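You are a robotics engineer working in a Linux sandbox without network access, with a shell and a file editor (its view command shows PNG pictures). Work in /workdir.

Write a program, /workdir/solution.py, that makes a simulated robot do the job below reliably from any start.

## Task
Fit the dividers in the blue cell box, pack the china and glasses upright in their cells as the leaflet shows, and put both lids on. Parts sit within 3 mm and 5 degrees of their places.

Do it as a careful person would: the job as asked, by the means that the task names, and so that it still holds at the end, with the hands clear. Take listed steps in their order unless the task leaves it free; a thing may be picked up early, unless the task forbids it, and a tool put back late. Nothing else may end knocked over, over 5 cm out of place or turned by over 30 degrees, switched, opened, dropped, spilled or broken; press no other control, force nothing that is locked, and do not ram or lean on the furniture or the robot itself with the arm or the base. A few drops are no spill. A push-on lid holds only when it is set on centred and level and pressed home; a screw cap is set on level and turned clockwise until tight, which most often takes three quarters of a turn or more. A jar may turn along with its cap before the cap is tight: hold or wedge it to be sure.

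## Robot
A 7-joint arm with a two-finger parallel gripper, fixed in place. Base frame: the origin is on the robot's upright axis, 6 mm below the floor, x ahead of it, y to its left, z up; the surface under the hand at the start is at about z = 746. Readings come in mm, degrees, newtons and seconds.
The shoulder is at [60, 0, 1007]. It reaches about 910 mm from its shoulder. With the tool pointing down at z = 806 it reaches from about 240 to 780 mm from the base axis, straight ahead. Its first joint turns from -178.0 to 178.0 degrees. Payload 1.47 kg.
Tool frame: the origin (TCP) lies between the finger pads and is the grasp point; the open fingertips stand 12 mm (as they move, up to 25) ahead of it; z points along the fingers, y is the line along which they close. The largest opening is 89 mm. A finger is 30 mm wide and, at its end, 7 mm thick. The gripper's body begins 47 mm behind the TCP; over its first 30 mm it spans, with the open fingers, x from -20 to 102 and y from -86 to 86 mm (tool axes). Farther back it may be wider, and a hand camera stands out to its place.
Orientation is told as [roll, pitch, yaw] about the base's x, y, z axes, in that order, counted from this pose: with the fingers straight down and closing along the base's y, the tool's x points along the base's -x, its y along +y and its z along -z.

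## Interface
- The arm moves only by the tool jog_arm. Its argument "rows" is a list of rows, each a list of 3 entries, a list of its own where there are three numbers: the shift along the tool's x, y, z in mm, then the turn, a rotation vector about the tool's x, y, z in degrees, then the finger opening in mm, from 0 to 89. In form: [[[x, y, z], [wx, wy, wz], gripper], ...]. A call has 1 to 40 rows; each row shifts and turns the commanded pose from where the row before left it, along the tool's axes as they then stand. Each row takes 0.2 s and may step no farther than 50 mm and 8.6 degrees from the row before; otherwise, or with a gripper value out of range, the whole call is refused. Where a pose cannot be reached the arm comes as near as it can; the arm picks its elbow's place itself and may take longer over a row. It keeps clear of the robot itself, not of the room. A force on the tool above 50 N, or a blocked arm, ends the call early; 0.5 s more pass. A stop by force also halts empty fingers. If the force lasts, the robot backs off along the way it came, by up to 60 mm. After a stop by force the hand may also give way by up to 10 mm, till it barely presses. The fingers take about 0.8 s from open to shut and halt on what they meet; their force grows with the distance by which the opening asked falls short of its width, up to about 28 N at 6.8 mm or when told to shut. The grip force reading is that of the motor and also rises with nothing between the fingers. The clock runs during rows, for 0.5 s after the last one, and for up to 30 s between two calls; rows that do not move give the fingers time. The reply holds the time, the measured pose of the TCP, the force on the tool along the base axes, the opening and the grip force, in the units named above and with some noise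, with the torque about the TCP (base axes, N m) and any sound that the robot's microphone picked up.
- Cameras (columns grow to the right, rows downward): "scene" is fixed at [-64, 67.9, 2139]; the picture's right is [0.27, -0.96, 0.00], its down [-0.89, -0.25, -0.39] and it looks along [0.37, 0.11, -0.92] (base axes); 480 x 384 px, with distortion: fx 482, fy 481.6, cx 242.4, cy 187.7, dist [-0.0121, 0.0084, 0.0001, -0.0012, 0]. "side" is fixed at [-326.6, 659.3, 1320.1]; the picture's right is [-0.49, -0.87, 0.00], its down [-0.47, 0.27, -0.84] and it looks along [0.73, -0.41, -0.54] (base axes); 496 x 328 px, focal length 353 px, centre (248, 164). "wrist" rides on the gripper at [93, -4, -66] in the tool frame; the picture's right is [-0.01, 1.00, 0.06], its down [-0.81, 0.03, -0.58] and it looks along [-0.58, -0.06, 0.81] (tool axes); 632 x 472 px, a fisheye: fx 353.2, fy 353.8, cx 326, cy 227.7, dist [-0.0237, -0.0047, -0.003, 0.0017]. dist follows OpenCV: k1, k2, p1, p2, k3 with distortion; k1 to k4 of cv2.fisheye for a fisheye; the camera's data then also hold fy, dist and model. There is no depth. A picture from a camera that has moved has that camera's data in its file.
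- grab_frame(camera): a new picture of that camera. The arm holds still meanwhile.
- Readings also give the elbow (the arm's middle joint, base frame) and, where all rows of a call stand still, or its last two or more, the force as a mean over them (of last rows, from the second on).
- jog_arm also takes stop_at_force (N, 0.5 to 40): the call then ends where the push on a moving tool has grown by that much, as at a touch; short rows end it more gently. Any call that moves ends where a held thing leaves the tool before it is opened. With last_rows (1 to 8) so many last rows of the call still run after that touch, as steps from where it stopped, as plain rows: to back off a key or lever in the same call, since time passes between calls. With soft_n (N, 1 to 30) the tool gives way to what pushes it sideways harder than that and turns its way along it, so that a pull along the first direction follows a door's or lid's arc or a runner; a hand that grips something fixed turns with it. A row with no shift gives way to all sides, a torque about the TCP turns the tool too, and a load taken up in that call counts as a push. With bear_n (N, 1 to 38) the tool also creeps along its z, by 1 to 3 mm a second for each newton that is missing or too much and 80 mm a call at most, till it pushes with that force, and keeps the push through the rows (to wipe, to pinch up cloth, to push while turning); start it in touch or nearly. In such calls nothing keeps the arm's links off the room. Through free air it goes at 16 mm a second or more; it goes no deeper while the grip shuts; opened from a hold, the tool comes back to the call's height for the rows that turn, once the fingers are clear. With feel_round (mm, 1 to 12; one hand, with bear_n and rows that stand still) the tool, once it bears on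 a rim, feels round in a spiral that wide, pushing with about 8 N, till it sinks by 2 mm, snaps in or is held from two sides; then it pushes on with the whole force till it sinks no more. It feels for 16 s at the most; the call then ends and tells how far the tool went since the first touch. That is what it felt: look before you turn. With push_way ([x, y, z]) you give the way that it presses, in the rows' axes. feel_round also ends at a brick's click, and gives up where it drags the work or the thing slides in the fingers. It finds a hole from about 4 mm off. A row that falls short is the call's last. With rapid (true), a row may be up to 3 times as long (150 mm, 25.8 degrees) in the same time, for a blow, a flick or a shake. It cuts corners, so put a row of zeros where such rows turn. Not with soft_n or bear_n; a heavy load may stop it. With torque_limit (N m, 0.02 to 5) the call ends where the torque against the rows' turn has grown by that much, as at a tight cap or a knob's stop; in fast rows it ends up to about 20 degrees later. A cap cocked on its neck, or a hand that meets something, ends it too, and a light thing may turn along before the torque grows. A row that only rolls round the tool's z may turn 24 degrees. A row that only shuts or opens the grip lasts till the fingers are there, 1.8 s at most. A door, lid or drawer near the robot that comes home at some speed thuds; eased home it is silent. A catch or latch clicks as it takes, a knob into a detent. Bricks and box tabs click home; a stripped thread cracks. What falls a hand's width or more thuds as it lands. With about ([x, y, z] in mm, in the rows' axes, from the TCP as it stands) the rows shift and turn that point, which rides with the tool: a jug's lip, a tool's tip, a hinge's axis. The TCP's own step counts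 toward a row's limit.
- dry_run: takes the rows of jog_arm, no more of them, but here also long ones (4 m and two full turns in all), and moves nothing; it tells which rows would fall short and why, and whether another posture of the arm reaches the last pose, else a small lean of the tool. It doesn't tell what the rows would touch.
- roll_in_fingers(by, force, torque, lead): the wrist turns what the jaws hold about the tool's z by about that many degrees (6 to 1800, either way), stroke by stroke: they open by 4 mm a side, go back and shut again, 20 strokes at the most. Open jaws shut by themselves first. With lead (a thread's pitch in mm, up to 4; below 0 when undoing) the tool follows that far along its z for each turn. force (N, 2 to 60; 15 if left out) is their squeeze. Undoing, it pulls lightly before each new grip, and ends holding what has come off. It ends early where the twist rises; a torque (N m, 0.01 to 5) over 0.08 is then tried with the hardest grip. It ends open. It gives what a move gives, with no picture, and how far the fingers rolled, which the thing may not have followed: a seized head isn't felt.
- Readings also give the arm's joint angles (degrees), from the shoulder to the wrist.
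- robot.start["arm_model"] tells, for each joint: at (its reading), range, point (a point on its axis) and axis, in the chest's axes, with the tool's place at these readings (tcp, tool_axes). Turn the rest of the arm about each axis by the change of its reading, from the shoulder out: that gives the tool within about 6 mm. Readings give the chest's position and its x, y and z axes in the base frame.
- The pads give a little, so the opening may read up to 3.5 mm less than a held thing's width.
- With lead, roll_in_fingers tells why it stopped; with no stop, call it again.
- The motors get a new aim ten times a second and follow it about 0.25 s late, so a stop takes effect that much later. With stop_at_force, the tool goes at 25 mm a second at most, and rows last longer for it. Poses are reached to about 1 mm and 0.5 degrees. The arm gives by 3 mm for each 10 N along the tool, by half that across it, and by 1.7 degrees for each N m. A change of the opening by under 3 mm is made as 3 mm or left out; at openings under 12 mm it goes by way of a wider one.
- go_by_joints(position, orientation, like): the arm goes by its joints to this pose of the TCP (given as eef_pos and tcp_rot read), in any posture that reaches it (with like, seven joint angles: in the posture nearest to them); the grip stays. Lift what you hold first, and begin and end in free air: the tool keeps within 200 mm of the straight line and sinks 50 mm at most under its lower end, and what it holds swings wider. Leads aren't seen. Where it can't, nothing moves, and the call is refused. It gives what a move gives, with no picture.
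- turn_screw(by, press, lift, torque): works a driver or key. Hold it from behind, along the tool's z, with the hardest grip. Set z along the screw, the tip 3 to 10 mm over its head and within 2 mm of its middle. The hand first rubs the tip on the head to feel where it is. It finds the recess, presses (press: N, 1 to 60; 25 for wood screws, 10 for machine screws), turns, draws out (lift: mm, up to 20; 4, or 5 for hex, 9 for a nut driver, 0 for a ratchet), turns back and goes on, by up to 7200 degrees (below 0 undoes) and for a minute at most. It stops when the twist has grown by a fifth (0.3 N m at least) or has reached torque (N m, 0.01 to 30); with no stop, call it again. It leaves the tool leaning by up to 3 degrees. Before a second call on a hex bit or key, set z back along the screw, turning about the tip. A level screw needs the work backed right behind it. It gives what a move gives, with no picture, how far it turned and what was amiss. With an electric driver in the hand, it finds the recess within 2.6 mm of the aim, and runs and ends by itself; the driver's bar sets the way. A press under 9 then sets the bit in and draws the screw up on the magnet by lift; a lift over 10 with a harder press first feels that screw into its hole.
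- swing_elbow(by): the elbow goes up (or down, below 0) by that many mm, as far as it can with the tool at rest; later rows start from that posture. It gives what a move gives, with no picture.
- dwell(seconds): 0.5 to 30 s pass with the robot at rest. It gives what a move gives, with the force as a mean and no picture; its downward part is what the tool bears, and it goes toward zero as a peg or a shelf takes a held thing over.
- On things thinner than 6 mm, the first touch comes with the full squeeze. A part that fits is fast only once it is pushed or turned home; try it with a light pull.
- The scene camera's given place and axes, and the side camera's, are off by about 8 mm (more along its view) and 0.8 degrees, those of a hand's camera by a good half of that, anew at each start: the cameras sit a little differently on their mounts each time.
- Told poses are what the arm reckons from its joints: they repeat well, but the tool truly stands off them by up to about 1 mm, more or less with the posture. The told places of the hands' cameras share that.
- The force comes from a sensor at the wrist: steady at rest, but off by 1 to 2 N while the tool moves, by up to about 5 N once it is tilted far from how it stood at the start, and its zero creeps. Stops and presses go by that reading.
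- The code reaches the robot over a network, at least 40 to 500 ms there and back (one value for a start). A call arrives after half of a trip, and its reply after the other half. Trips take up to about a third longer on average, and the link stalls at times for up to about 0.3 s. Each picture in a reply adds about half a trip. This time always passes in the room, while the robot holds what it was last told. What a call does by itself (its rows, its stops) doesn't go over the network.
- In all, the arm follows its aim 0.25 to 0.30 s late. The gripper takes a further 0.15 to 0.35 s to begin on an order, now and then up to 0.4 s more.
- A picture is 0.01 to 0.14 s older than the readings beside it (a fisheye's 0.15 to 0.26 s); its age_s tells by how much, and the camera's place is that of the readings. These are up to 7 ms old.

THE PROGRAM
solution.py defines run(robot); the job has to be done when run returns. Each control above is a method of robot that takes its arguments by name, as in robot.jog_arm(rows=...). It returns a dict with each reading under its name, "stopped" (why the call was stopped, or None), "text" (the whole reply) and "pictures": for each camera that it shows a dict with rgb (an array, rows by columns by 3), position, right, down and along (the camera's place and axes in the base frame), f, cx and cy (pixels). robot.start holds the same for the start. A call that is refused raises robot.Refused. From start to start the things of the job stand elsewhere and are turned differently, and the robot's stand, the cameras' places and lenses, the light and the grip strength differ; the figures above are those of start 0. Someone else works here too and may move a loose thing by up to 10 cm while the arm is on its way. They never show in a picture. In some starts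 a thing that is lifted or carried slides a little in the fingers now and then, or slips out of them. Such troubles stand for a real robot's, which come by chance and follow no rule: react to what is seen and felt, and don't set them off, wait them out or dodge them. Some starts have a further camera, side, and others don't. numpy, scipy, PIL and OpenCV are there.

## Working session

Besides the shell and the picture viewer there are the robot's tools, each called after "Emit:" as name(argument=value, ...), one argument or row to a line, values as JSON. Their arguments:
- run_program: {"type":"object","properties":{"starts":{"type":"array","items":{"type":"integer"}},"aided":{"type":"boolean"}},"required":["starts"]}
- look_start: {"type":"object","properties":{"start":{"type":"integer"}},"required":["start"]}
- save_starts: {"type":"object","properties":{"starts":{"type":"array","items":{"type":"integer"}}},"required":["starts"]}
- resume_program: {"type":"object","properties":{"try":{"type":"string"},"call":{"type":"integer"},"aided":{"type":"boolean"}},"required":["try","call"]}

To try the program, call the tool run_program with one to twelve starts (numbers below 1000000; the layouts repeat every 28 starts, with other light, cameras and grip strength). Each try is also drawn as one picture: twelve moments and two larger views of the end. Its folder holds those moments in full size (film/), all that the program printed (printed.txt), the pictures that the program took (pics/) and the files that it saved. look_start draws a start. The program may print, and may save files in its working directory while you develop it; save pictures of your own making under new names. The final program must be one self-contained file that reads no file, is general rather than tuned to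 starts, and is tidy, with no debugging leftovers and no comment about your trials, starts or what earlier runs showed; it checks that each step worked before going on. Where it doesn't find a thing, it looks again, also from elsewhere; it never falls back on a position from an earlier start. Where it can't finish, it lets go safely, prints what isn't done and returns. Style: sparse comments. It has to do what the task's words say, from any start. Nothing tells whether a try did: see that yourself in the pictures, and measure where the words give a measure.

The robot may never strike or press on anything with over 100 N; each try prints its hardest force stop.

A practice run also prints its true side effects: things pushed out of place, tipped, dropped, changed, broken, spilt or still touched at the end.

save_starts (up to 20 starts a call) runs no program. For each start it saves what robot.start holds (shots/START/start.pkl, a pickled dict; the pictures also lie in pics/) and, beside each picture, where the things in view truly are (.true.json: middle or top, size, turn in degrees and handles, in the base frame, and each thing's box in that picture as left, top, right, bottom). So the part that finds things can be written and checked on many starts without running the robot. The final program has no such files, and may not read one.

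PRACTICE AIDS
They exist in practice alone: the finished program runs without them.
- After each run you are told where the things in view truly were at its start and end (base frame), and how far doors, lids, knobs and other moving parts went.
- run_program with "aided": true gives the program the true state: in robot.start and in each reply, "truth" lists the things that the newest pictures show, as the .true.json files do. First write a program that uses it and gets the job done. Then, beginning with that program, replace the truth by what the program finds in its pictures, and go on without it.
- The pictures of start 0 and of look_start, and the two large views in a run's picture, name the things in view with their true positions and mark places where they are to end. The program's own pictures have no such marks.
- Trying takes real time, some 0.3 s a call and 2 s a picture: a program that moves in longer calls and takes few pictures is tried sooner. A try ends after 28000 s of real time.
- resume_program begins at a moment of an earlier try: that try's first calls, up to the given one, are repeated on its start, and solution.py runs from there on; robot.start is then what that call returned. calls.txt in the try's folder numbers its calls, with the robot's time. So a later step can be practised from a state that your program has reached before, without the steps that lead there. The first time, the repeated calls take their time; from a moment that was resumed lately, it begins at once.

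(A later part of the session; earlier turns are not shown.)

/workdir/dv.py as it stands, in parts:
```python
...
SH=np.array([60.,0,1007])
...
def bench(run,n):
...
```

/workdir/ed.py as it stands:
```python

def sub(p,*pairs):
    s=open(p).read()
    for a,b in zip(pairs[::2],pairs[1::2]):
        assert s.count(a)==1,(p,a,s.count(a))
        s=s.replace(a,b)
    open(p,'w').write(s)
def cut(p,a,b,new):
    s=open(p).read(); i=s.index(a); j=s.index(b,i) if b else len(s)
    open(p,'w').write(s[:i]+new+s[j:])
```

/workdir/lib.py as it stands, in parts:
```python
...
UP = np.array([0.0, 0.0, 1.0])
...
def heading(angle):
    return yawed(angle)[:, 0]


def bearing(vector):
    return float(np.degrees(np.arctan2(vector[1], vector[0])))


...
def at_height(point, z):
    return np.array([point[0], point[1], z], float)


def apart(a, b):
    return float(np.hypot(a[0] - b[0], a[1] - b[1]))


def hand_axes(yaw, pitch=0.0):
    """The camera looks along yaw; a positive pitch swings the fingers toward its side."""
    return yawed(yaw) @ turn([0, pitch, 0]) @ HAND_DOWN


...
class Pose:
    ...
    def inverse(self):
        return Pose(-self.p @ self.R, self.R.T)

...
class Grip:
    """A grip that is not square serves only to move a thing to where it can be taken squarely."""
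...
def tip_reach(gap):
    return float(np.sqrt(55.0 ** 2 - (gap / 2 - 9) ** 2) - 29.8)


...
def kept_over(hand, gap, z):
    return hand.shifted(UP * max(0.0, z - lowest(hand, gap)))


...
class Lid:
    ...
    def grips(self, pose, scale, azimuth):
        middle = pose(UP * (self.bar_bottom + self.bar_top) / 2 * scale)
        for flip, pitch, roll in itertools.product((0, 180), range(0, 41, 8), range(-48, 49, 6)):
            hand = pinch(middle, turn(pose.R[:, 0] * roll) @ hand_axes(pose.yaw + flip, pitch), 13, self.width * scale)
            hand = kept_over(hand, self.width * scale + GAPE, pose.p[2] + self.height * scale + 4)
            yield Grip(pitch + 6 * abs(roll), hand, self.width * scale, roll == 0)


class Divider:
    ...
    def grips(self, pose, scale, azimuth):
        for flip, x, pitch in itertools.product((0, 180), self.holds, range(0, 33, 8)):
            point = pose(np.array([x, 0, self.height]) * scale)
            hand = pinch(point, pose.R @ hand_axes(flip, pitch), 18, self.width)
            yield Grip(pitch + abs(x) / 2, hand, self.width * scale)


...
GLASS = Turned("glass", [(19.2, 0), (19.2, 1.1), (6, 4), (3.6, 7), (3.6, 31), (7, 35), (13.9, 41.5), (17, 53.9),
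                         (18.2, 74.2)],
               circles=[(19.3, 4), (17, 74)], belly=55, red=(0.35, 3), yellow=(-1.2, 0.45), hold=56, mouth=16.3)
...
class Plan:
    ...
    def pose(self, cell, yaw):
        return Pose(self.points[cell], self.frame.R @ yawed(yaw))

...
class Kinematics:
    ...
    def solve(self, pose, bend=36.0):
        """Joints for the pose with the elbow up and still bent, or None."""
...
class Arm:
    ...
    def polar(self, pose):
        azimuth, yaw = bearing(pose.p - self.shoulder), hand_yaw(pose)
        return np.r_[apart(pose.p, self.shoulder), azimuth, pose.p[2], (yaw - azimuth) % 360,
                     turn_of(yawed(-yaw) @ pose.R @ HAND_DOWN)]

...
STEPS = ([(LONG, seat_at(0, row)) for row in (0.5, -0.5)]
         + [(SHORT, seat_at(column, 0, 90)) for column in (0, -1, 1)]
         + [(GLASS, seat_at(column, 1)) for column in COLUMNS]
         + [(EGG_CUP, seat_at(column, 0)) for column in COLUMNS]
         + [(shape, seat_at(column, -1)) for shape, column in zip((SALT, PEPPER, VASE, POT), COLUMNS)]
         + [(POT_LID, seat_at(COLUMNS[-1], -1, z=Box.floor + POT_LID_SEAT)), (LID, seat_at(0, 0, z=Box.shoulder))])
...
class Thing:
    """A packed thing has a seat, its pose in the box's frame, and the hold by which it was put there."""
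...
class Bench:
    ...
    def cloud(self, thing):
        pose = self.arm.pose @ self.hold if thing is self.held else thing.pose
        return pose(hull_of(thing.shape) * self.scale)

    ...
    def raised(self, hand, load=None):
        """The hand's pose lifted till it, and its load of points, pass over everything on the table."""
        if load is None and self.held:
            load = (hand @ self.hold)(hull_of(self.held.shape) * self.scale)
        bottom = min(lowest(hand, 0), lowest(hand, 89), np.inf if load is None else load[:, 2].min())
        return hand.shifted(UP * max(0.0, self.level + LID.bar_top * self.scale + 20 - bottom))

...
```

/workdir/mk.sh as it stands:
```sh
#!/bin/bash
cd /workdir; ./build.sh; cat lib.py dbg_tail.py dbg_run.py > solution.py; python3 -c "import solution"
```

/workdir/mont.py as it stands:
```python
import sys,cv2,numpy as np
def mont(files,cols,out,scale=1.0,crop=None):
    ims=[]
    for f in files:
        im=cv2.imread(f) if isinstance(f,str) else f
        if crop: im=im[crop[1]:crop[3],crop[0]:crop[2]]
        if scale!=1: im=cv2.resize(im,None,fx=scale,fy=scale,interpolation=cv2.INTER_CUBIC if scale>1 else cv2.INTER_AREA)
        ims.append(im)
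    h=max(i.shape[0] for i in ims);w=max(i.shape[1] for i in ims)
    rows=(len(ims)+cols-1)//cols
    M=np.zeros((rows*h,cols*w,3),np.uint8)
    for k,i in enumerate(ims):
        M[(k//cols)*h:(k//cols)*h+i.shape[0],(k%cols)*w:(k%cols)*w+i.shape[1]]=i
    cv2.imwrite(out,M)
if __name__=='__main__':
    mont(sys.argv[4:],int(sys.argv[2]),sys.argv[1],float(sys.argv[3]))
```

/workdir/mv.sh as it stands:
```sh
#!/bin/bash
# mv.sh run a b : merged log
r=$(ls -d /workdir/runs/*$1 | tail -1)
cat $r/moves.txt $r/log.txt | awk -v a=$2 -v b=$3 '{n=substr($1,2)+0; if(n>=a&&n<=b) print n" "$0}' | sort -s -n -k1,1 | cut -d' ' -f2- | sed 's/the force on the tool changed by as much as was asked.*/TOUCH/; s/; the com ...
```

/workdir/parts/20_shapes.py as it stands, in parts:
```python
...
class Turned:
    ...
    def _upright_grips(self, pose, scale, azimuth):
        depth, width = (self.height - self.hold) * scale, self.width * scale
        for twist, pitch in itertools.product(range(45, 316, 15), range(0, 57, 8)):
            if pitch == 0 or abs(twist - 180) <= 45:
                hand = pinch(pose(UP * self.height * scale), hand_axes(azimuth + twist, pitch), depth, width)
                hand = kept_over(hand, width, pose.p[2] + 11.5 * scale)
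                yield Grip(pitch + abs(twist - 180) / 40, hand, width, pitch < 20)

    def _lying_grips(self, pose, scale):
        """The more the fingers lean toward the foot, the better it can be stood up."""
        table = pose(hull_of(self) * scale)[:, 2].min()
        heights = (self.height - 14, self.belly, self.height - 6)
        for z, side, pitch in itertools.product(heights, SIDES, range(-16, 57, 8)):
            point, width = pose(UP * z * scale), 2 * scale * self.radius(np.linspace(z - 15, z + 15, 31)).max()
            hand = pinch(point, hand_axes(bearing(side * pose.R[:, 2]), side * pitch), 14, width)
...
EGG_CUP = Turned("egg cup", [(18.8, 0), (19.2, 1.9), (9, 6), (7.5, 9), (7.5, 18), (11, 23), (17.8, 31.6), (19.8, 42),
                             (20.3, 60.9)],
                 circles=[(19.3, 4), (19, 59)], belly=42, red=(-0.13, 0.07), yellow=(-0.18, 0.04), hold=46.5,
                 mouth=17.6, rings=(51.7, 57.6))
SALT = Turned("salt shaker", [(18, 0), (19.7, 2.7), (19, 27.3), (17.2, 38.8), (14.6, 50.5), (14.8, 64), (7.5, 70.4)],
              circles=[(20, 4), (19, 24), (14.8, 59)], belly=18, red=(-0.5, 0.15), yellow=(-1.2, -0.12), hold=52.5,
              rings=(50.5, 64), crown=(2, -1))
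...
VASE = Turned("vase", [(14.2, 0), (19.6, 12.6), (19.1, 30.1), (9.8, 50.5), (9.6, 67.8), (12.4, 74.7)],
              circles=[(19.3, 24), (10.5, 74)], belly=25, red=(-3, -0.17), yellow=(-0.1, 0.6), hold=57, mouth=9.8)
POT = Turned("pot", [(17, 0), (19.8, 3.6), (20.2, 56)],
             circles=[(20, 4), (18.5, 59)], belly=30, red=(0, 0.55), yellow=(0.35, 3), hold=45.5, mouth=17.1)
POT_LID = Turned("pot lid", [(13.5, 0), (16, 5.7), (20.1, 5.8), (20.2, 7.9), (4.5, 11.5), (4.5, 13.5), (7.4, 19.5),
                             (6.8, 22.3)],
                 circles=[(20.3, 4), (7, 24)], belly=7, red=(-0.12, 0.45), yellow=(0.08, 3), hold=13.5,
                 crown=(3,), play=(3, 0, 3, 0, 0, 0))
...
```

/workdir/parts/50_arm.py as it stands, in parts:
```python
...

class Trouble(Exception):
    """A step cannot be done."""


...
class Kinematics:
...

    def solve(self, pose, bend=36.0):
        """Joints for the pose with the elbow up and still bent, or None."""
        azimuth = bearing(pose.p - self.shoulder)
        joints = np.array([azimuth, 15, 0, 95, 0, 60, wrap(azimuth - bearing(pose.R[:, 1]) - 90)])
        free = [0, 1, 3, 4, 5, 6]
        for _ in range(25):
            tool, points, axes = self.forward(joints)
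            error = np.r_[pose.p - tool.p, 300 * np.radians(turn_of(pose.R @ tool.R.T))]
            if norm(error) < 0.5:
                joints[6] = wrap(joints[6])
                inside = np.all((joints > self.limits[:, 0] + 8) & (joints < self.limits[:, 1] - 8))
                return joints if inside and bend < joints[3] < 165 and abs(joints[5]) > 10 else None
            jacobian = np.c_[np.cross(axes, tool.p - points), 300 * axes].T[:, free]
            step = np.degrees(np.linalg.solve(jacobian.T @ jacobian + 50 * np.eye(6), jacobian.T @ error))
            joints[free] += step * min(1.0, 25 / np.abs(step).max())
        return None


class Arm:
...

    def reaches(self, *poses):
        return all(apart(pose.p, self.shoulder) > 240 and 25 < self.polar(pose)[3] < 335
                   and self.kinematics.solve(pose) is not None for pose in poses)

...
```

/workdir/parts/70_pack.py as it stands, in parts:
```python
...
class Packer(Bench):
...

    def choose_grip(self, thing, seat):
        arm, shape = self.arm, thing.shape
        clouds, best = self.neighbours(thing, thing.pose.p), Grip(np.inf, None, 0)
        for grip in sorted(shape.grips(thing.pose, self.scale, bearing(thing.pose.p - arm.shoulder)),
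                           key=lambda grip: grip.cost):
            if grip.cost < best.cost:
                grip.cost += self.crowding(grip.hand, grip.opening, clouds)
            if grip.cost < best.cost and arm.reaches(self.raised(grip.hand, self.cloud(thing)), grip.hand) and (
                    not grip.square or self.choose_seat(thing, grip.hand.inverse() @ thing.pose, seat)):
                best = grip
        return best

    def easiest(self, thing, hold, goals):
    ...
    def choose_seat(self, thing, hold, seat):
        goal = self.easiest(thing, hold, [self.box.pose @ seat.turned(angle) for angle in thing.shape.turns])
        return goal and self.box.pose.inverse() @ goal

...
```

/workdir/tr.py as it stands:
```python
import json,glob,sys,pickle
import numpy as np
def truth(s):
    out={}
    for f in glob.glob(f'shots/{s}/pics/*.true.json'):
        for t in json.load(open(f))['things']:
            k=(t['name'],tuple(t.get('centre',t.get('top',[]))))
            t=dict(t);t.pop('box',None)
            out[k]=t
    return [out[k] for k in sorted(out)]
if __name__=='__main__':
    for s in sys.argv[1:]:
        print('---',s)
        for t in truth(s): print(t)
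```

```bash
cd /workdir && tail -8 runs/021_start102/log.txt; python3 - <<'EOF'
from dv import *
b=bench('runs/021_start102',315); k=b.arm.kinematics
print(k.limits.T, b.level)
for z in (20,60,160):
  for bend in (36,30,26):
    out=[]
    for pitch in range(32,97,8):
        r=700
        while k.solve(Pose(np.array([60+r,0,b.level+z]),hand_axes(180,0)@np.eye(3)) if 0 else Pose(np.array([60+r,0,b.level+z]),hand_axes(180,pitch)),bend) is not None: r+=3
        out.append(r)
    print(z,bend,out)
EOF
./mv.sh 021_start99 405 425 190
```

```text
#291 lowered 3 [0.0 0.3 -0.2] [0.6 -0.6 0.4] True
#297 box [0.0 -0.1 0.1] -0.05 0.93 0.80
#297 placed glass [0.7 0.2 1.2] [1.1 0.2 -0.9] [0.0 0.0 0.0] 0.98
#297 grip glass 32.00 [812.3 70.5 812.9 180.0 -0.0 32.0 -0.0]
#300 sight glass [331.0 766.9 729.9] [-0.3 -1.5 -0.0] -0.00 0.86 1.00
#303 sight glass [328.7 765.2 729.9] [-2.3 -1.7 -0.0] -0.00 0.00 0.89
#303 GONE glass [330.0 764.9 814.1]
#313 found glass [344.6 854.3 729.9] 0.00 0.00 0.71
[[-175. -116. -175.   -3. -175.  -95. -175.]
 [ 175.  118.  175.  181.  175.  178.  175.]] 729.9103779315031
20 36 [700, 718, 796, 847, 865, 853, 835, 808, 775]
20 30 [700, 718, 796, 847, 865, 856, 838, 811, 778]
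20 26 [700, 718, 796, 847, 865, 856, 838, 814, 778]
60 36 [700, 700, 784, 844, 874, 868, 853, 829, 799]
60 30 [700, 700, 784, 844, 874, 871, 856, 832, 802]
60 26 [700, 700, 784, 844, 874, 874, 856, 835, 805]
160 36 [838, 700, 715, 811, 871, 895, 886, 868, 847]
160 30 [844, 700, 715, 811, 871, 895, 889, 871, 850]
160 26 [844, 700, 715, 811, 871, 895, 889, 874, 850]
#405 t=743.7 [558.6,361.9,891.7] [0.3,20,81.2] F=[-1,0,0.1] T=[0.02,-0.16,0.05] gap=88.5 gf=0.0 q=[50,50,-18,57,-0,90,136.0]  
#406 box [-0.1 -0.2 -0.2] -0.07 0.92 0.74
#406 placed egg cup [-0.2 -1.1 -0.8] [0.7 1.0 0.8] [0.0 0.0 0.0] 0.98
#406 grip egg cup 40.00 [855.2 61.4 814.3 180.0 -0.0 40.0 0.0]
#407 t=750.2 [469.4,751.2,880.3] [0,40.1,-118.5] F=[-0.1,-0.1,0.0] T=[0.03,-0.02,-0.01] gap=88.5 gf=0.0 q=[54,69,19,42,-25,31,10.0]  
#408 t=751.1 [469.3,751.3,880.7] [-0.1,40.1,-118.5] F=[-0.3,0,0.0] T=[0.02,-0.05,-0.03] gap=88.5 gf=0.1 q=[54,69,19,42,-25,31,10.0]  
#409 sight egg cup [472.6 755.4 746.8] [0.4 -1.1 -0.0] -0.00 0.84 1.00
#410 t=753.3 [469.8,749.2,880.7] [-0.1,40.1,-118.5] F=[-0.3,-0.1,-0.0] T=[0.03,-0.04,-0.02] gap=52.5 gf=0.1 q=[53,68,19,44,-25,30,10.0]  
#411 t=756.8 [469.5,749.4,815.4] [0.3,39.8,-118.8] F=[-0.4,0,-0.1] T=[0.03,-0.05,-0.02] gap=52.5 gf=0.0 q=[55,75,16,41,-26,26,11.0]  
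#412 sight egg cup [472.6 755.2 746.7] [0.0 -0.2 -0.1] -0.01 0.78 0.99
#413 t=758.2 [469.6,749,814.0] [0.3,39.7,-118.2] F=[-0.1,-0.3,-0.1] T=[0.05,-0.03,0.0] gap=52.5 gf=0.0 q=[54,76,17,41,-26,26,10.0]  
#414 t=759.4 [469.3,749.7,814.8] [-0.1,40.2,-118.5] F=[-0.2,0.1,-0.1] T=[0.02,-0.04,-0.02] gap=52.5 gf=0.1 q=[54,75,17,42,-26,25,11.0]  
#415 t=761.3 [469.3,749.5,814.4] [-0.1,40.1,-118.5] F=[-0.2,-0.1,-0.1] T=[0.01,-0.02,-0.01] gap=36.8 gf=27.9 q=[54,75,17,42,-26,25,11.0]  
#416 closed 36.80 39.92 [-38.4 0.3 56.3] [-38.5 0.0 55.8] [-0.2 -0.1 -0.1]
#417 t=766.9 [468.5,749.3,920.1] [-0.1,40.1,-118.5] F=[-0.4,0.2,-0.4] T=[0,-0.06,-0.04] gap=36.8 gf=27.3 q=[54,66,19,42,-24,34,9.0]  
#418 hold egg cup [0.0 -0.3 1.9] [0.4 1.1 -0.0] 0.48 0.61 36.80
#418 REGRASP egg cup
#419 t=770.5 [275.8,595.6,920.0] [-0.1,40.4,-138.7] F=[-1,0.3,-1.1] T=[0.02,-0.18,-0.09] gap=36.8 gf=27.2 q=[81,18,-10,114,-54,20,78.0]  
#420 t=771.4 [275.5,596,920.5] [0,39.9,-138.6] F=[-0.9,0,-0.6] T=[0.04,-0.14,-0.06] gap=36.8 gf=27.6 q=[81,18,-10,114,-53,21,77.0]  
#421 hold egg cup [1.5 2.7 0.4] [-4.3 1.8 0.0] 0.70 0.76 36.80
#422 t=773.7 [275,596.2,920.1] [0,39.9,-138.6] F=[-0.8,-0.1,-1.0] T=[0.07,-0.15,-0.06] gap=36.8 gf=27.7 q=[81,18,-10,114,-53,21,77.0]  
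#423 t=774.6 [274.9,596.2,920.1] [0,39.9,-138.6] F=[-0.9,0.2,-1.1] T=[0.04,-0.17,-0.09] gap=36.8 gf=27.6 q=[81,18,-10,114,-53,21,77.0]  
#424 t=779.4 [275.5,596.5,823.6] [0,39.9,-138.6] F=[-0.9,0,-1.1] T=[0.06,-0.16,-0.07] gap=36.8 gf=28.2 q=[86,31,-18,112,-69,12,97.0]  
#425 t=782.5 [275.7,596.6,814.5] [0,39.9,-138.6] F=[-0.8,0,0.0] T=[0.06,-0.15,-0.06] gap=36.8 gf=27.7 q=[87,32,-18,111,-71,11,100.0] row 12: TOUCH
#425 lowered 3 [0.4 1.0 -0.1] [-0.8 0.0 0.0] True
```

View /workdir/runs/021_start102/film.png

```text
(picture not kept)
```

```bash
cd /workdir && python3 - <<'EOF'
from dv import *
b=bench('runs/021_start102',315); k=b.arm.kinematics
print(list(range(32,81,8)))
for z in (25,65,80,160):
  for bend in (36,30,24):
    out=[]
    for pitch in range(32,81,8):
        r=930
        while (q:=k.solve(Pose(np.array([60+r,0,b.level+z]),hand_axes(180,pitch)),bend)) is None: r-=1
        out.append((r,int(q[3]),int(q[5])))
    print(z,bend,out)
t=Thing(GLASS,Pose(np.array([344.6,854.3,729.9]),np.eye(3))); print(apart(t.pose.p,SH),b.scale)
for g in GLASS.grips(t.pose,b.scale,bearing(t.pose.p-SH)):
    if abs(b.arm.polar(g.hand)[3]-180)<1: print(g.cost,b.arm.polar(g.hand),tip_reach(g.width))
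EOF
```

```text
[32, 40, 48, 56, 64, 72, 80]
25 36 [(834, 37, 31), (851, 37, 20), (793, 77, -10), (844, 55, -10), (864, 36, -12), (853, 36, -23), (835, 36, -35)]
25 30 [(837, 31, 33), (855, 30, 24), (865, 32, 11), (844, 55, -10), (866, 33, -10), (856, 31, -21), (838, 30, -32)]
25 24 [(839, 24, 37), (856, 25, 25), (867, 26, 14), (844, 55, -10), (866, 33, -10), (858, 24, -18), (839, 28, -31)]
65 36 [(838, 36, 34), (857, 37, 24), (870, 36, 13), (841, 63, -10), (873, 40, -10), (868, 37, -20), (853, 36, -31)]
65 30 [(841, 32, 37), (860, 31, 26), (873, 31, 15), (841, 63, -10), (873, 40, -10), (871, 31, -17), (856, 30, -28)]
65 24 [(843, 25, 40), (862, 24, 30), (875, 25, 19), (841, 63, -10), (873, 40, -10), (873, 24, -14), (857, 27, -27)]
80 36 [(839, 36, 36), (859, 36, 25), (872, 37, 14), (839, 65, -10), (874, 43, -10), (873, 36, -18), (858, 37, -30)]
80 30 [(842, 31, 38), (862, 30, 28), (876, 30, 17), (839, 65, -10), (874, 43, -10), (876, 31, -15), (862, 30, -26)]
80 24 [(843, 27, 40), (863, 27, 30), (877, 26, 19), (839, 65, -10), (874, 43, -10), (877, 28, -14), (863, 27, -25)]
160 36 [(837, 37, 43), (861, 36, 33), (879, 36, 22), (890, 36, 11), (869, 58, -10), (892, 37, -11), (883, 37, -22)]
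160 30 [(841, 30, 46), (864, 31, 35), (881, 32, 24), (893, 31, 13), (869, 58, -10), (894, 34, -10), (886, 31, -19)]
160 24 [(842, 25, 48), (865, 27, 37), (883, 26, 26), (894, 29, 14), (869, 58, -10), (894, 34, -10), (888, 24, -16)]
900.4585776147618 1.0621903269463022
0.0 [900.49  71.57 813.6  180.01   0.     0.     0.  ] 24.220853263438517
8.0 [899.81  71.57 813.56 180.01   0.     8.    -0.  ] 24.220853263438517
16.0 [899.14  71.57 813.41 180.01   0.    16.     0.  ] 24.220853263438517
24.0 [898.5   71.57 813.18 180.01   0.    24.     0.  ] 24.220853263438517
32.0 [897.9   71.57 812.86 180.01  -0.    32.     0.  ] 24.220853263438517
40.0 [897.35  71.57 812.46 180.01  -0.    40.    -0.  ] 24.220853263438517
48.0 [896.86  71.57 811.99 180.01   0.    48.    -0.  ] 24.220853263438517
56.0 [896.44  71.57 811.45 180.01   0.    56.    -0.  ] 24.220853263438517
```

```bash
cd /workdir && cat > e1.py <<'EOF'
from ed import *
sub('parts/20_shapes.py','''                yield Grip(pitch + abs(twist - 180) / 40, hand, width, pitch < 20)
''','''                yield Grip(pitch + abs(twist - 180) / 40, hand, width, pitch < 20)
        # At the end of the arm's reach only the pads' far corners get past the axis.
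        for past, pitch in itertools.product((20, 15, 11, 8, 5, 3), (44, 48, 52)):
            corner = pose(UP * (self.height + self.hold) / 2 * scale) + past * heading(azimuth)
            R = hand_axes(azimuth + 180, pitch)
            hand = Pose(corner - R @ [15, 0, tip_reach(width)], R)
            yield Grip(300 - 10 * past, kept_over(hand, width, pose.p[2] + 4), width, False)
''')
sub('parts/50_arm.py','''    def reaches(self, *poses):''','''    def reaches(self, *poses, bend=BENT):''','''solve(pose) is not None''','''solve(pose, bend) is not None''',
'''bend=36.0''','''bend=BENT''','''class Trouble(''','''BENT, STRETCHED = 36.0, 29.0


class Trouble(''')
sub('parts/70_pack.py','''    def choose_grip(self, thing, seat):''','''    def choose_grip(self, thing, seat, bend=BENT):''',
'''            if grip.cost < best.cost and arm.reaches(self.raised(grip.hand, self.cloud(thing)), grip.hand) and (
                    not grip.square or self.choose_seat(thing, grip.hand.inverse() @ thing.pose, seat)):
                best = grip
        return best
''','''            if (grip.cost < best.cost and arm.reaches(self.raised(grip.hand, self.cloud(thing)), grip.hand, bend=bend)
                    and (not grip.square or self.choose_seat(thing, grip.hand.inverse() @ thing.pose, seat))):
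                best = grip
        return best if best.hand or bend == STRETCHED else self.choose_grip(thing, seat, STRETCHED)
''')
EOF
python3 e1.py && ./mk.sh && python3 - <<'EOF'
from dv import *
b=bench('runs/021_start102',315)
for sh in (GLASS,EGG_CUP,SALT,VASE,POT,POT_LID):
  for r in (860,870,880,890,897,900.5):
    t=Thing(sh,Pose(at_height(SH+r*heading(71.57),b.level),np.eye(3)))
    g=b.choose_grip(t,STEPS[8][1]); print(sh.name,r,round(g.cost,1),g.hand and b.arm.polar(g.hand)[[0,2,5]],end='; ')
  print()
EOF
```

```text
glass 860 40.0 [856.89 812.47  40.  ]; glass 870 48.0 [866.4 812.   48. ]; glass 880 100.0 [872.   804.12  48.  ]; glass 890 220.0 [870.   804.12  48.  ]; glass 897 270.0 [872.   804.12  48.  ]; glass 900.5 270.0 [875.5  804.12  48.  ]; 
egg cup 860 40.0 [854.6  801.07  40.  ]; egg cup 870 48.0 [863.75 800.25  48.  ]; egg cup 880 150.0 [867.35 791.69  48.  ]; egg cup 890 250.0 [867.35 791.69  48.  ]; egg cup 897 220.0 [877.08 789.75  52.  ]; egg cup 900.5 inf None; 
salt shaker 860 40.0 [856.32 809.11  40.  ]; salt shaker 870 48.0 [865.74 808.55  48.  ]; salt shaker 880 100.0 [871.57 800.62  48.  ]; salt shaker 890 220.0 [869.57 800.62  48.  ]; salt shaker 897 270.0 [871.57 800.62  48.  ]; salt shaker 900.5 270.0 [875.07 800.62  48.  ]; 
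vase 860 40.0 [856.02 814.04  40.  ]; vase 870 48.0 [865.39 813.43  48.  ]; vase 880 100.0 [871.39 805.46  48.  ]; vase 890 220.0 [869.39 805.46  48.  ]; vase 897 270.0 [871.39 805.46  48.  ]; vase 900.5 220.0 [879.56 803.45  52.  ]; 
pot 860 40.0 [851.92 799.06  40.  ]; pot 870 48.4 [860.98 797.84  48.  ]; pot 880 48.0 [870.65 797.84  48.  ]; pot 890 250.0 [867.33 788.58  48.  ]; pot 897 270.0 [872.33 788.58  48.  ]; pot 900.5 inf None; 
pot lid 860 40.0 [849.85 771.06  40.  ]; pot lid 870 48.4 [858.67 770.13  48.  ]; pot lid 880 275.0 [856.74 762.45  44.  ]; pot lid 890 295.1 [864.28 761.91  48.  ]; pot lid 897 inf None; pot lid 900.5 inf None; 
```

Emit:
run_program(
  starts=[102,103,104,105,106,107,108,109],
)

```text
start 102: the program ran to its end; ended at 1322 s after 687 calls; force stops 0; side effects: none; picture: runs/022_start102/film.png
truly, at the start (base frame, mm): long divider middle [678.0, 99.0, 759.0], turned 144.0 degrees; long divider middle [647.0, 56.0, 759.0], turned 144.0 degrees; short divider middle [662.0, 78.0, 759.0], turned 144.0 degrees; short divider middle [632.0, 34.0, 759.0], turned 144.0 degrees; short divider middle [616.0, 13.0, 759.0], turned 144.0 degrees; cordial glass middle [636.0, 505.0, 770.0], turned 49.0 degrees; cordial glass middle [331.0, 767.0, 770.0], turned -177.0 degrees; cordial glass middle [292.0, 704.0, 770.0], turned -113.0 degrees; cordial glass middle [161.0, 551.0, 770.0], turned -170.0 degrees; egg cup middle [416.0, 677.0, 763.0], turned 151.0 degrees; egg cup middle [459.0, 192.0, 763.0], turned 113.0 degrees; egg cup middle [278.0, 455.0, 763.0], turned 11.0 degrees; egg cup middle [404.0, 512.0, 763.0], turned -165.0 degrees; salt shaker middle [372.0, 292.0, 768.0], turned -54.0 degrees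; pepper shaker middle [364.0, 562.0, 768.0], turned 92.0 degrees; posy vase middle [481.0, 569.0, 771.0], turned -15.0 degrees
truly, at the end (base frame, mm): long divider middle [538.0, 397.0, 758.0], turned -53.0 degrees; long divider middle [492.0, 362.0, 758.0], turned -53.0 degrees; short divider middle [515.0, 379.0, 758.0], turned -143.0 degrees; short divider middle [480.0, 425.0, 758.0], turned -143.0 degrees; short divider middle [549.0, 334.0, 758.0], turned -143.0 degrees; cordial glass middle [543.0, 437.0, 775.0], turned 109.0 degrees; cordial glass middle [613.0, 345.0, 775.0], turned 108.0 degrees; cordial glass middle [578.0, 390.0, 775.0], turned 157.0 degrees; cordial glass middle [509.0, 483.0, 775.0], turned 161.0 degrees; egg cup middle [567.0, 311.0, 768.0], turned 76.0 degrees; egg cup middle [463.0, 448.0, 768.0], turned 128.0 degrees; egg cup middle [498.0, 401.0, 768.0], turned -64.0 degrees; egg cup middle [532.0, 356.0, 768.0], turned -150.0 degrees; salt shaker middle [418.0, 414.0, 773.0], turned -54.0 degrees; pepper shaker middle [452.0, 368.0, 773.0], turned 77.0 degrees; posy vase middle [487.0, 322.0, 776.0], turned -29.0 degrees
#319 REGRASP glass

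start 103: the program ran to its end; ended at 1134 s after 649 calls; force stops 0; side effects: none; picture: runs/022_start103/film.png
truly, at the start (base frame, mm): long divider middle [736.0, -67.0, 771.0], turned 134.0 degrees; long divider middle [699.0, -103.0, 771.0], turned 134.0 degrees; short divider middle [718.0, -85.0, 771.0], turned 134.0 degrees; short divider middle [680.0, -121.0, 771.0], turned 134.0 degrees; short divider middle [661.0, -138.0, 771.0], turned 134.0 degrees; cordial glass middle [486.0, 80.0, 782.0], turned -124.0 degrees; cordial glass middle [279.0, 474.0, 782.0], turned 97.0 degrees; cordial glass middle [476.0, 359.0, 782.0], turned -140.0 degrees; cordial glass middle [162.0, 537.0, 782.0], turned 121.0 degrees; egg cup middle [480.0, 479.0, 775.0], turned 123.0 degrees; egg cup middle [427.0, 161.0, 775.0], turned 65.0 degrees; egg cup middle [358.0, 314.0, 775.0], turned 155.0 degrees; egg cup middle [289.0, 384.0, 775.0], turned -65.0 degrees; salt shaker middle [530.0, 416.0, 780.0], turned -167.0 degrees; pepper shaker middle [309.0, 284.0, 780.0], turned 5.0 degrees; posy vase middle [302.0, 633.0, 782.0], turned 30.0 degrees
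truly, at the end (base frame, mm): long divider middle [618.0, 238.0, 770.0], turned -54.0 degrees; long divider middle [573.0, 205.0, 770.0], turned -54.0 degrees; short divider middle [596.0, 221.0, 770.0], turned -144.0 degrees; short divider middle [628.0, 176.0, 770.0], turned -144.0 degrees; short divider middle [562.0, 267.0, 770.0], turned 36.0 degrees; cordial glass middle [592.0, 323.0, 787.0], turned -106.0 degrees; cordial glass middle [658.0, 232.0, 787.0], turned 8.0 degrees; cordial glass middle [691.0, 187.0, 787.0], turned 163.0 degrees; cordial glass middle [625.0, 277.0, 787.0], turned 19.0 degrees; egg cup middle [612.0, 198.0, 780.0], turned -24.0 degrees; egg cup middle [644.0, 153.0, 780.0], turned -53.0 degrees; egg cup middle [547.0, 290.0, 780.0], turned 144.0 degrees; egg cup middle [580.0, 245.0, 780.0], turned -137.0 degrees; salt shaker middle [501.0, 257.0, 784.0], turned -179.0 degrees; pepper shaker middle [534.0, 212.0, 784.0], turned -37.0 degrees; posy vase middle [566.0, 166.0, 787.0], turned -27.0 degrees

start 104: the program ran to its end; ended at 1077 s after 647 calls; force stops 0; side effects: none; picture: runs/022_start104/film.png
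truly, at the start (base frame, mm): long divider middle [715.0, 13.0, 765.0], turned 139.0 degrees; long divider middle [682.0, -25.0, 765.0], turned 139.0 degrees; short divider middle [698.0, -6.0, 765.0], turned 139.0 degrees; short divider middle [665.0, -44.0, 765.0], turned 139.0 degrees; short divider middle [649.0, -63.0, 765.0], turned 139.0 degrees; cordial glass middle [177.0, 502.0, 775.0], turned -130.0 degrees; cordial glass middle [361.0, 410.0, 775.0], turned -39.0 degrees; cordial glass middle [353.0, 348.0, 775.0], turned 74.0 degrees; cordial glass middle [528.0, 430.0, 775.0], turned 64.0 degrees; egg cup middle [348.0, 532.0, 769.0], turned -131.0 degrees; egg cup middle [354.0, 242.0, 769.0], turned 86.0 degrees; egg cup middle [277.0, 496.0, 769.0], turned -74.0 degrees; egg cup middle [436.0, 145.0, 769.0], turned -19.0 degrees; salt shaker middle [398.0, 462.0, 773.0], turned 148.0 degrees; pepper shaker middle [719.0, 331.0, 773.0], turned 142.0 degrees; posy vase middle [291.0, 361.0, 776.0], turned -133.0 degrees
truly, at the end (base frame, mm): long divider middle [578.0, 260.0, 764.0], turned 133.0 degrees; long divider middle [539.0, 222.0, 764.0], turned -47.0 degrees; short divider middle [558.0, 241.0, 764.0], turned -136.0 degrees; short divider middle [521.0, 280.0, 764.0], turned -136.0 degrees; short divider middle [595.0, 202.0, 764.0], turned -136.0 degrees; cordial glass middle [655.0, 219.0, 780.0], turned 116.0 degrees; cordial glass middle [543.0, 338.0, 780.0], turned -62.0 degrees; cordial glass middle [580.0, 298.0, 780.0], turned 4.0 degrees; cordial glass middle [618.0, 259.0, 780.0], turned 10.0 degrees; egg cup middle [578.0, 222.0, 773.0], turned 159.0 degrees; egg cup middle [615.0, 181.0, 773.0], turned -43.0 degrees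; egg cup middle [503.0, 301.0, 773.0], turned -98.0 degrees; egg cup middle [540.0, 261.0, 773.0], turned 47.0 degrees; salt shaker middle [463.0, 263.0, 778.0], turned 124.0 degrees; pepper shaker middle [500.0, 223.0, 778.0], turned 133.0 degrees; posy vase middle [539.0, 185.0, 781.0], turned -173.0 degrees

start 105: the program ran to its end; ended at 1462 s after 859 calls; force stops 0; side effects: none; picture: runs/022_start105/film.png
truly, at the start (base frame, mm): long divider middle [693.0, -19.0, 777.0], turned 140.0 degrees; long divider middle [658.0, -61.0, 777.0], turned 140.0 degrees; short divider middle [675.0, -40.0, 777.0], turned 140.0 degrees; short divider middle [640.0, -82.0, 777.0], turned 140.0 degrees; short divider middle [622.0, -103.0, 777.0], turned 140.0 degrees; cordial glass middle [347.0, 375.0, 788.0], turned -164.0 degrees; cordial glass middle [192.0, 517.0, 788.0], turned -127.0 degrees; cordial glass middle [127.0, 408.0, 788.0], turned 45.0 degrees; cordial glass middle [246.0, 404.0, 788.0], turned 33.0 degrees; egg cup middle [135.0, 490.0, 780.0], turned -83.0 degrees; egg cup middle [348.0, 172.0, 780.0], turned 172.0 degrees; egg cup middle [181.0, 615.0, 780.0], turned -57.0 degrees; egg cup middle [361.0, 619.0, 780.0], turned -167.0 degrees; salt shaker middle [559.0, 376.0, 786.0], turned -148.0 degrees; pepper shaker middle [205.0, 324.0, 786.0], turned -7.0 degrees; posy vase middle [381.0, 504.0, 788.0], turned 69.0 degrees
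truly, at the end (base frame, mm): long divider middle [518.0, 257.0, 776.0], turned 137.0 degrees; long divider middle [478.0, 214.0, 776.0], turned 137.0 degrees; short divider middle [498.0, 235.0, 776.0], turned -133.0 degrees; short divider middle [455.0, 276.0, 776.0], turned -133.0 degrees; short divider middle [541.0, 195.0, 776.0], turned -133.0 degrees; cordial glass middle [560.0, 257.0, 793.0], turned 153.0 degrees; cordial glass middle [604.0, 218.0, 793.0], turned 163.0 degrees; cordial glass middle [516.0, 299.0, 793.0], turned -38.0 degrees; cordial glass middle [473.0, 339.0, 793.0], turned 9.0 degrees; egg cup middle [519.0, 215.0, 786.0], turned 28.0 degrees; egg cup middle [432.0, 295.0, 786.0], turned -166.0 degrees; egg cup middle [476.0, 256.0, 786.0], turned -141.0 degrees; egg cup middle [564.0, 175.0, 786.0], turned 109.0 degrees; salt shaker middle [392.0, 252.0, 791.0], turned -142.0 degrees; pepper shaker middle [436.0, 212.0, 791.0], turned -45.0 degrees; posy vase middle [478.0, 172.0, 794.0], turned 32.0 degrees
#271 WARN correct glass [1.6 1.1 0.0]
#287 GONE glass [345.6 374.4 885.5]
#367 GONE egg cup [360.4 618.7 878.5]
#390 GONE egg cup [134.2 489.7 876.9]
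#471 REGRASP egg cup
#492 REGRASP egg cup
#513 GONE egg cup [146.7 516.4 868.3]
#534 REGRASP egg cup
#583 REGRASP egg cup
#605 REGRASP egg cup
#608 SLID egg cup [-7.0 -0.5 -1.5] [1.6 -4.5 0.1] 0.72

start 106: the program ran to its end; ended at 1426 s after 729 calls; force stops 0; side effects: none; picture: runs/022_start106/film.png
truly, at the start (base frame, mm): long divider middle [675.0, 17.0, 775.0], turned 134.0 degrees; long divider middle [638.0, -20.0, 775.0], turned 134.0 degrees; short divider middle [657.0, -2.0, 775.0], turned 134.0 degrees; short divider middle [619.0, -38.0, 775.0], turned 134.0 degrees; short divider middle [600.0, -56.0, 775.0], turned 134.0 degrees; cordial glass middle [474.0, 566.0, 786.0], turned -179.0 degrees; cordial glass middle [359.0, 484.0, 786.0], turned -113.0 degrees; cordial glass middle [162.0, 555.0, 786.0], turned 132.0 degrees; cordial glass middle [418.0, 507.0, 786.0], turned 63.0 degrees; egg cup middle [276.0, 301.0, 779.0], turned -20.0 degrees; egg cup middle [227.0, 521.0, 779.0], turned -66.0 degrees; egg cup middle [252.0, 392.0, 779.0], turned -172.0 degrees; egg cup middle [432.0, 631.0, 779.0], turned 180.0 degrees; salt shaker middle [518.0, 460.0, 784.0], turned 76.0 degrees; pepper shaker middle [185.0, 370.0, 784.0], turned -66.0 degrees; posy vase middle [152.0, 455.0, 786.0], turned 14.0 degrees
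truly, at the end (base frame, mm): long divider middle [526.0, 248.0, 774.0], turned -86.0 degrees; long divider middle [469.0, 244.0, 774.0], turned -86.0 degrees; short divider middle [497.0, 246.0, 774.0], turned -176.0 degrees; short divider middle [494.0, 302.0, 774.0], turned -176.0 degrees; short divider middle [500.0, 189.0, 774.0], turned -177.0 degrees; cordial glass middle [560.0, 165.0, 791.0], turned -169.0 degrees; cordial glass middle [551.0, 278.0, 791.0], turned -118.0 degrees; cordial glass middle [555.0, 221.0, 791.0], turned 112.0 degrees; cordial glass middle [549.0, 334.0, 791.0], turned 42.0 degrees; egg cup middle [496.0, 275.0, 784.0], turned -25.0 degrees; egg cup middle [492.0, 331.0, 784.0], turned -133.0 degrees; egg cup middle [499.0, 218.0, 784.0], turned -177.0 degrees; egg cup middle [502.0, 162.0, 784.0], turned -154.0 degrees; salt shaker middle [434.0, 328.0, 789.0], turned 71.0 degrees; pepper shaker middle [439.0, 271.0, 789.0], turned -100.0 degrees; posy vase middle [442.0, 214.0, 791.0], turned -37.0 degrees
#356 GONE egg cup [251.8 391.9 819.0]
#433 GONE egg cup [431.6 629.8 855.8]
#454 REGRASP egg cup
#477 REGRASP egg cup

start 107: the program ran to its end; ended at 1110 s after 705 calls; force stops 0; side effects: none; picture: runs/022_start107/film.png
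truly, at the start (base frame, mm): long divider middle [666.0, 99.0, 768.0], turned 144.0 degrees; long divider middle [636.0, 57.0, 768.0], turned 144.0 degrees; short divider middle [651.0, 78.0, 768.0], turned 144.0 degrees; short divider middle [620.0, 37.0, 768.0], turned 144.0 degrees; short divider middle [605.0, 16.0, 768.0], turned 144.0 degrees; cordial glass middle [222.0, 589.0, 779.0], turned -64.0 degrees; cordial glass middle [371.0, 571.0, 779.0], turned 20.0 degrees; cordial glass middle [240.0, 485.0, 779.0], turned 67.0 degrees; cordial glass middle [89.0, 463.0, 779.0], turned 95.0 degrees; egg cup middle [334.0, 520.0, 772.0], turned -109.0 degrees; egg cup middle [139.0, 547.0, 772.0], turned -4.0 degrees; egg cup middle [-43.0, 670.0, 772.0], turned -75.0 degrees; egg cup middle [156.0, 422.0, 772.0], turned 168.0 degrees; salt shaker middle [180.0, 346.0, 777.0], turned 70.0 degrees; pepper shaker middle [551.0, 483.0, 777.0], turned -45.0 degrees; posy vase middle [84.0, 676.0, 779.0], turned 62.0 degrees
truly, at the end (base frame, mm): long divider middle [447.0, 390.0, 767.0], turned 138.0 degrees; long divider middle [410.0, 349.0, 767.0], turned 138.0 degrees; short divider middle [428.0, 369.0, 767.0], turned -132.0 degrees; short divider middle [469.0, 332.0, 767.0], turned -132.0 degrees; short divider middle [387.0, 406.0, 767.0], turned -132.0 degrees; cordial glass middle [446.0, 429.0, 784.0], turned -147.0 degrees; cordial glass middle [527.0, 356.0, 784.0], turned -58.0 degrees; cordial glass middle [487.0, 393.0, 784.0], turned -14.0 degrees; cordial glass middle [405.0, 466.0, 784.0], turned 61.0 degrees; egg cup middle [367.0, 426.0, 777.0], turned -128.0 degrees; egg cup middle [409.0, 389.0, 777.0], turned -79.0 degrees;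 egg cup middle [449.0, 351.0, 777.0], turned 102.0 degrees; egg cup middle [490.0, 315.0, 777.0], turned 90.0 degrees; salt shaker middle [331.0, 385.0, 782.0], turned 51.0 degrees; pepper shaker middle [371.0, 346.0, 782.0], turned -19.0 degrees; posy vase middle [413.0, 309.0, 784.0], turned 16.0 degrees
#518 SLID vase [0.1 -5.8 -0.7] [5.0 0.9 -0.0] 0.72
#539 GONE pot [59.0 575.5 810.0]
#658 SLID box lid [-0.6 6.7 0.9] [-3.5 0.1 -3.1] 0.97
#658 REGRASP box lid

start 108: the program ran to its end; ended at 1275 s after 685 calls; force stops 0; side effects: none; picture: runs/022_start108/film.png
truly, at the start (base frame, mm): long divider middle [689.0, 16.0, 769.0], turned 147.0 degrees; long divider middle [659.0, -30.0, 769.0], turned 147.0 degrees; short divider middle [674.0, -7.0, 769.0], turned 147.0 degrees; short divider middle [644.0, -53.0, 769.0], turned 147.0 degrees; short divider middle [629.0, -77.0, 769.0], turned 147.0 degrees; cordial glass middle [364.0, 656.0, 780.0], turned -3.0 degrees; cordial glass middle [602.0, 442.0, 780.0], turned -76.0 degrees; cordial glass middle [234.0, 476.0, 780.0], turned -45.0 degrees; cordial glass middle [275.0, 734.0, 780.0], turned 160.0 degrees; egg cup middle [384.0, 479.0, 773.0], turned -48.0 degrees; egg cup middle [400.0, 546.0, 773.0], turned 51.0 degrees; egg cup middle [477.0, 467.0, 773.0], turned -81.0 degrees; egg cup middle [64.0, 516.0, 773.0], turned -119.0 degrees; salt shaker middle [431.0, 125.0, 778.0], turned -152.0 degrees; pepper shaker middle [289.0, 556.0, 778.0], turned -120.0 degrees; posy vase middle [347.0, 207.0, 781.0], turned -180.0 degrees
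truly, at the end (base frame, mm): long divider middle [575.0, 302.0, 768.0], turned 145.0 degrees; long divider middle [541.0, 253.0, 768.0], turned 145.0 degrees; short divider middle [558.0, 278.0, 768.0], turned -125.0 degrees; short divider middle [509.0, 312.0, 768.0], turned -125.0 degrees; short divider middle [606.0, 243.0, 768.0], turned -125.0 degrees; cordial glass middle [568.0, 343.0, 786.0], turned -62.0 degrees; cordial glass middle [617.0, 309.0, 786.0], turned -104.0 degrees; cordial glass middle [519.0, 378.0, 786.0], turned -73.0 degrees; cordial glass middle [665.0, 274.0, 786.0], turned 86.0 degrees; egg cup middle [485.0, 329.0, 778.0], turned -47.0 degrees; egg cup middle [534.0, 296.0, 778.0], turned 97.0 degrees; egg cup middle [583.0, 260.0, 778.0], turned -125.0 degrees; egg cup middle [630.0, 226.0, 778.0], turned 77.0 degrees; salt shaker middle [451.0, 280.0, 783.0], turned -136.0 degrees; pepper shaker middle [500.0, 246.0, 783.0], turned -164.0 degrees; posy vase middle [547.0, 212.0, 786.0], turned 166.0 degrees
#615 WARN correct pot lid [1.7 -1.1 0.0]
#664 WARN correct box lid [0.7 0.0 0.9]

start 109: the program ran to its end; ended at 1144 s after 679 calls; force stops 0; side effects: none; picture: runs/022_start109/film.png
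truly, at the start (base frame, mm): long divider middle [672.0, 192.0, 775.0], turned 137.0 degrees; long divider middle [638.0, 154.0, 775.0], turned 137.0 degrees; short divider middle [655.0, 173.0, 775.0], turned 137.0 degrees; short divider middle [620.0, 135.0, 775.0], turned 137.0 degrees; short divider middle [603.0, 117.0, 775.0], turned 137.0 degrees; cordial glass middle [298.0, 363.0, 785.0], turned 111.0 degrees; cordial glass middle [418.0, 225.0, 785.0], turned -69.0 degrees; cordial glass middle [345.0, 499.0, 785.0], turned -54.0 degrees; cordial glass middle [274.0, 552.0, 785.0], turned 140.0 degrees; egg cup middle [341.0, 654.0, 779.0], turned 28.0 degrees; egg cup middle [22.0, 585.0, 779.0], turned 20.0 degrees; egg cup middle [424.0, 590.0, 779.0], turned -120.0 degrees; egg cup middle [253.0, 462.0, 779.0], turned 121.0 degrees; salt shaker middle [271.0, 654.0, 783.0], turned -90.0 degrees; pepper shaker middle [227.0, 583.0, 783.0], turned -122.0 degrees; posy vase middle [132.0, 633.0, 786.0], turned 61.0 degrees
truly, at the end (base frame, mm): long divider middle [503.0, 404.0, 774.0], turned 137.0 degrees; long divider middle [465.0, 364.0, 774.0], turned -43.0 degrees; short divider middle [484.0, 384.0, 774.0], turned -133.0 degrees; short divider middle [524.0, 346.0, 774.0], turned -133.0 degrees; short divider middle [443.0, 421.0, 774.0], turned 47.0 degrees; cordial glass middle [502.0, 443.0, 790.0], turned 159.0 degrees; cordial glass middle [462.0, 481.0, 790.0], turned -51.0 degrees; cordial glass middle [543.0, 405.0, 790.0], turned -126.0 degrees; cordial glass middle [583.0, 367.0, 790.0], turned 23.0 degrees; egg cup middle [545.0, 328.0, 783.0], turned -44.0 degrees; egg cup middle [505.0, 364.0, 783.0], turned -156.0 degrees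; egg cup middle [464.0, 403.0, 783.0], turned -87.0 degrees; egg cup middle [424.0, 441.0, 783.0], turned 94.0 degrees; salt shaker middle [386.0, 401.0, 788.0], turned -117.0 degrees; pepper shaker middle [426.0, 363.0, 788.0], turned -148.0 degrees; posy vase middle [467.0, 325.0, 791.0], turned 19.0 degrees
#632 SLID box lid [-0.2 -5.0 0.7] [3.1 0.0 2.2] 0.97
#632 REGRASP box lid
```

```bash
cd /workdir && ls runs | tail -20 && wc -l parts/*.py && cat runs/022_start105/printed.txt | head -50
```

```text
020_start88
020_start89
021_start100
021_start101
021_start102
021_start89
021_start90
021_start91
021_start93
021_start96
021_start98
021_start99
022_start102
022_start103
022_start104
022_start105
022_start106
022_start107
022_start108
022_start109
  106 parts/00_head.py
   68 parts/05_hand.py
  195 parts/10_view.py
  278 parts/20_shapes.py
  253 parts/30_find.py
  190 parts/50_arm.py
  293 parts/60_job.py
  334 parts/70_pack.py
 1717 total
#271 WARN correct glass [1.6 1.1 0.0]
#287 GONE glass [345.6 374.4 885.5]
#367 GONE egg cup [360.4 618.7 878.5]
#390 GONE egg cup [134.2 489.7 876.9]
#471 REGRASP egg cup
#492 REGRASP egg cup
#513 GONE egg cup [146.7 516.4 868.3]
#534 REGRASP egg cup
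#583 REGRASP egg cup
#605 REGRASP egg cup
#608 SLID egg cup [-7.0 -0.5 -1.5] [1.6 -4.5 0.1] 0.72
```

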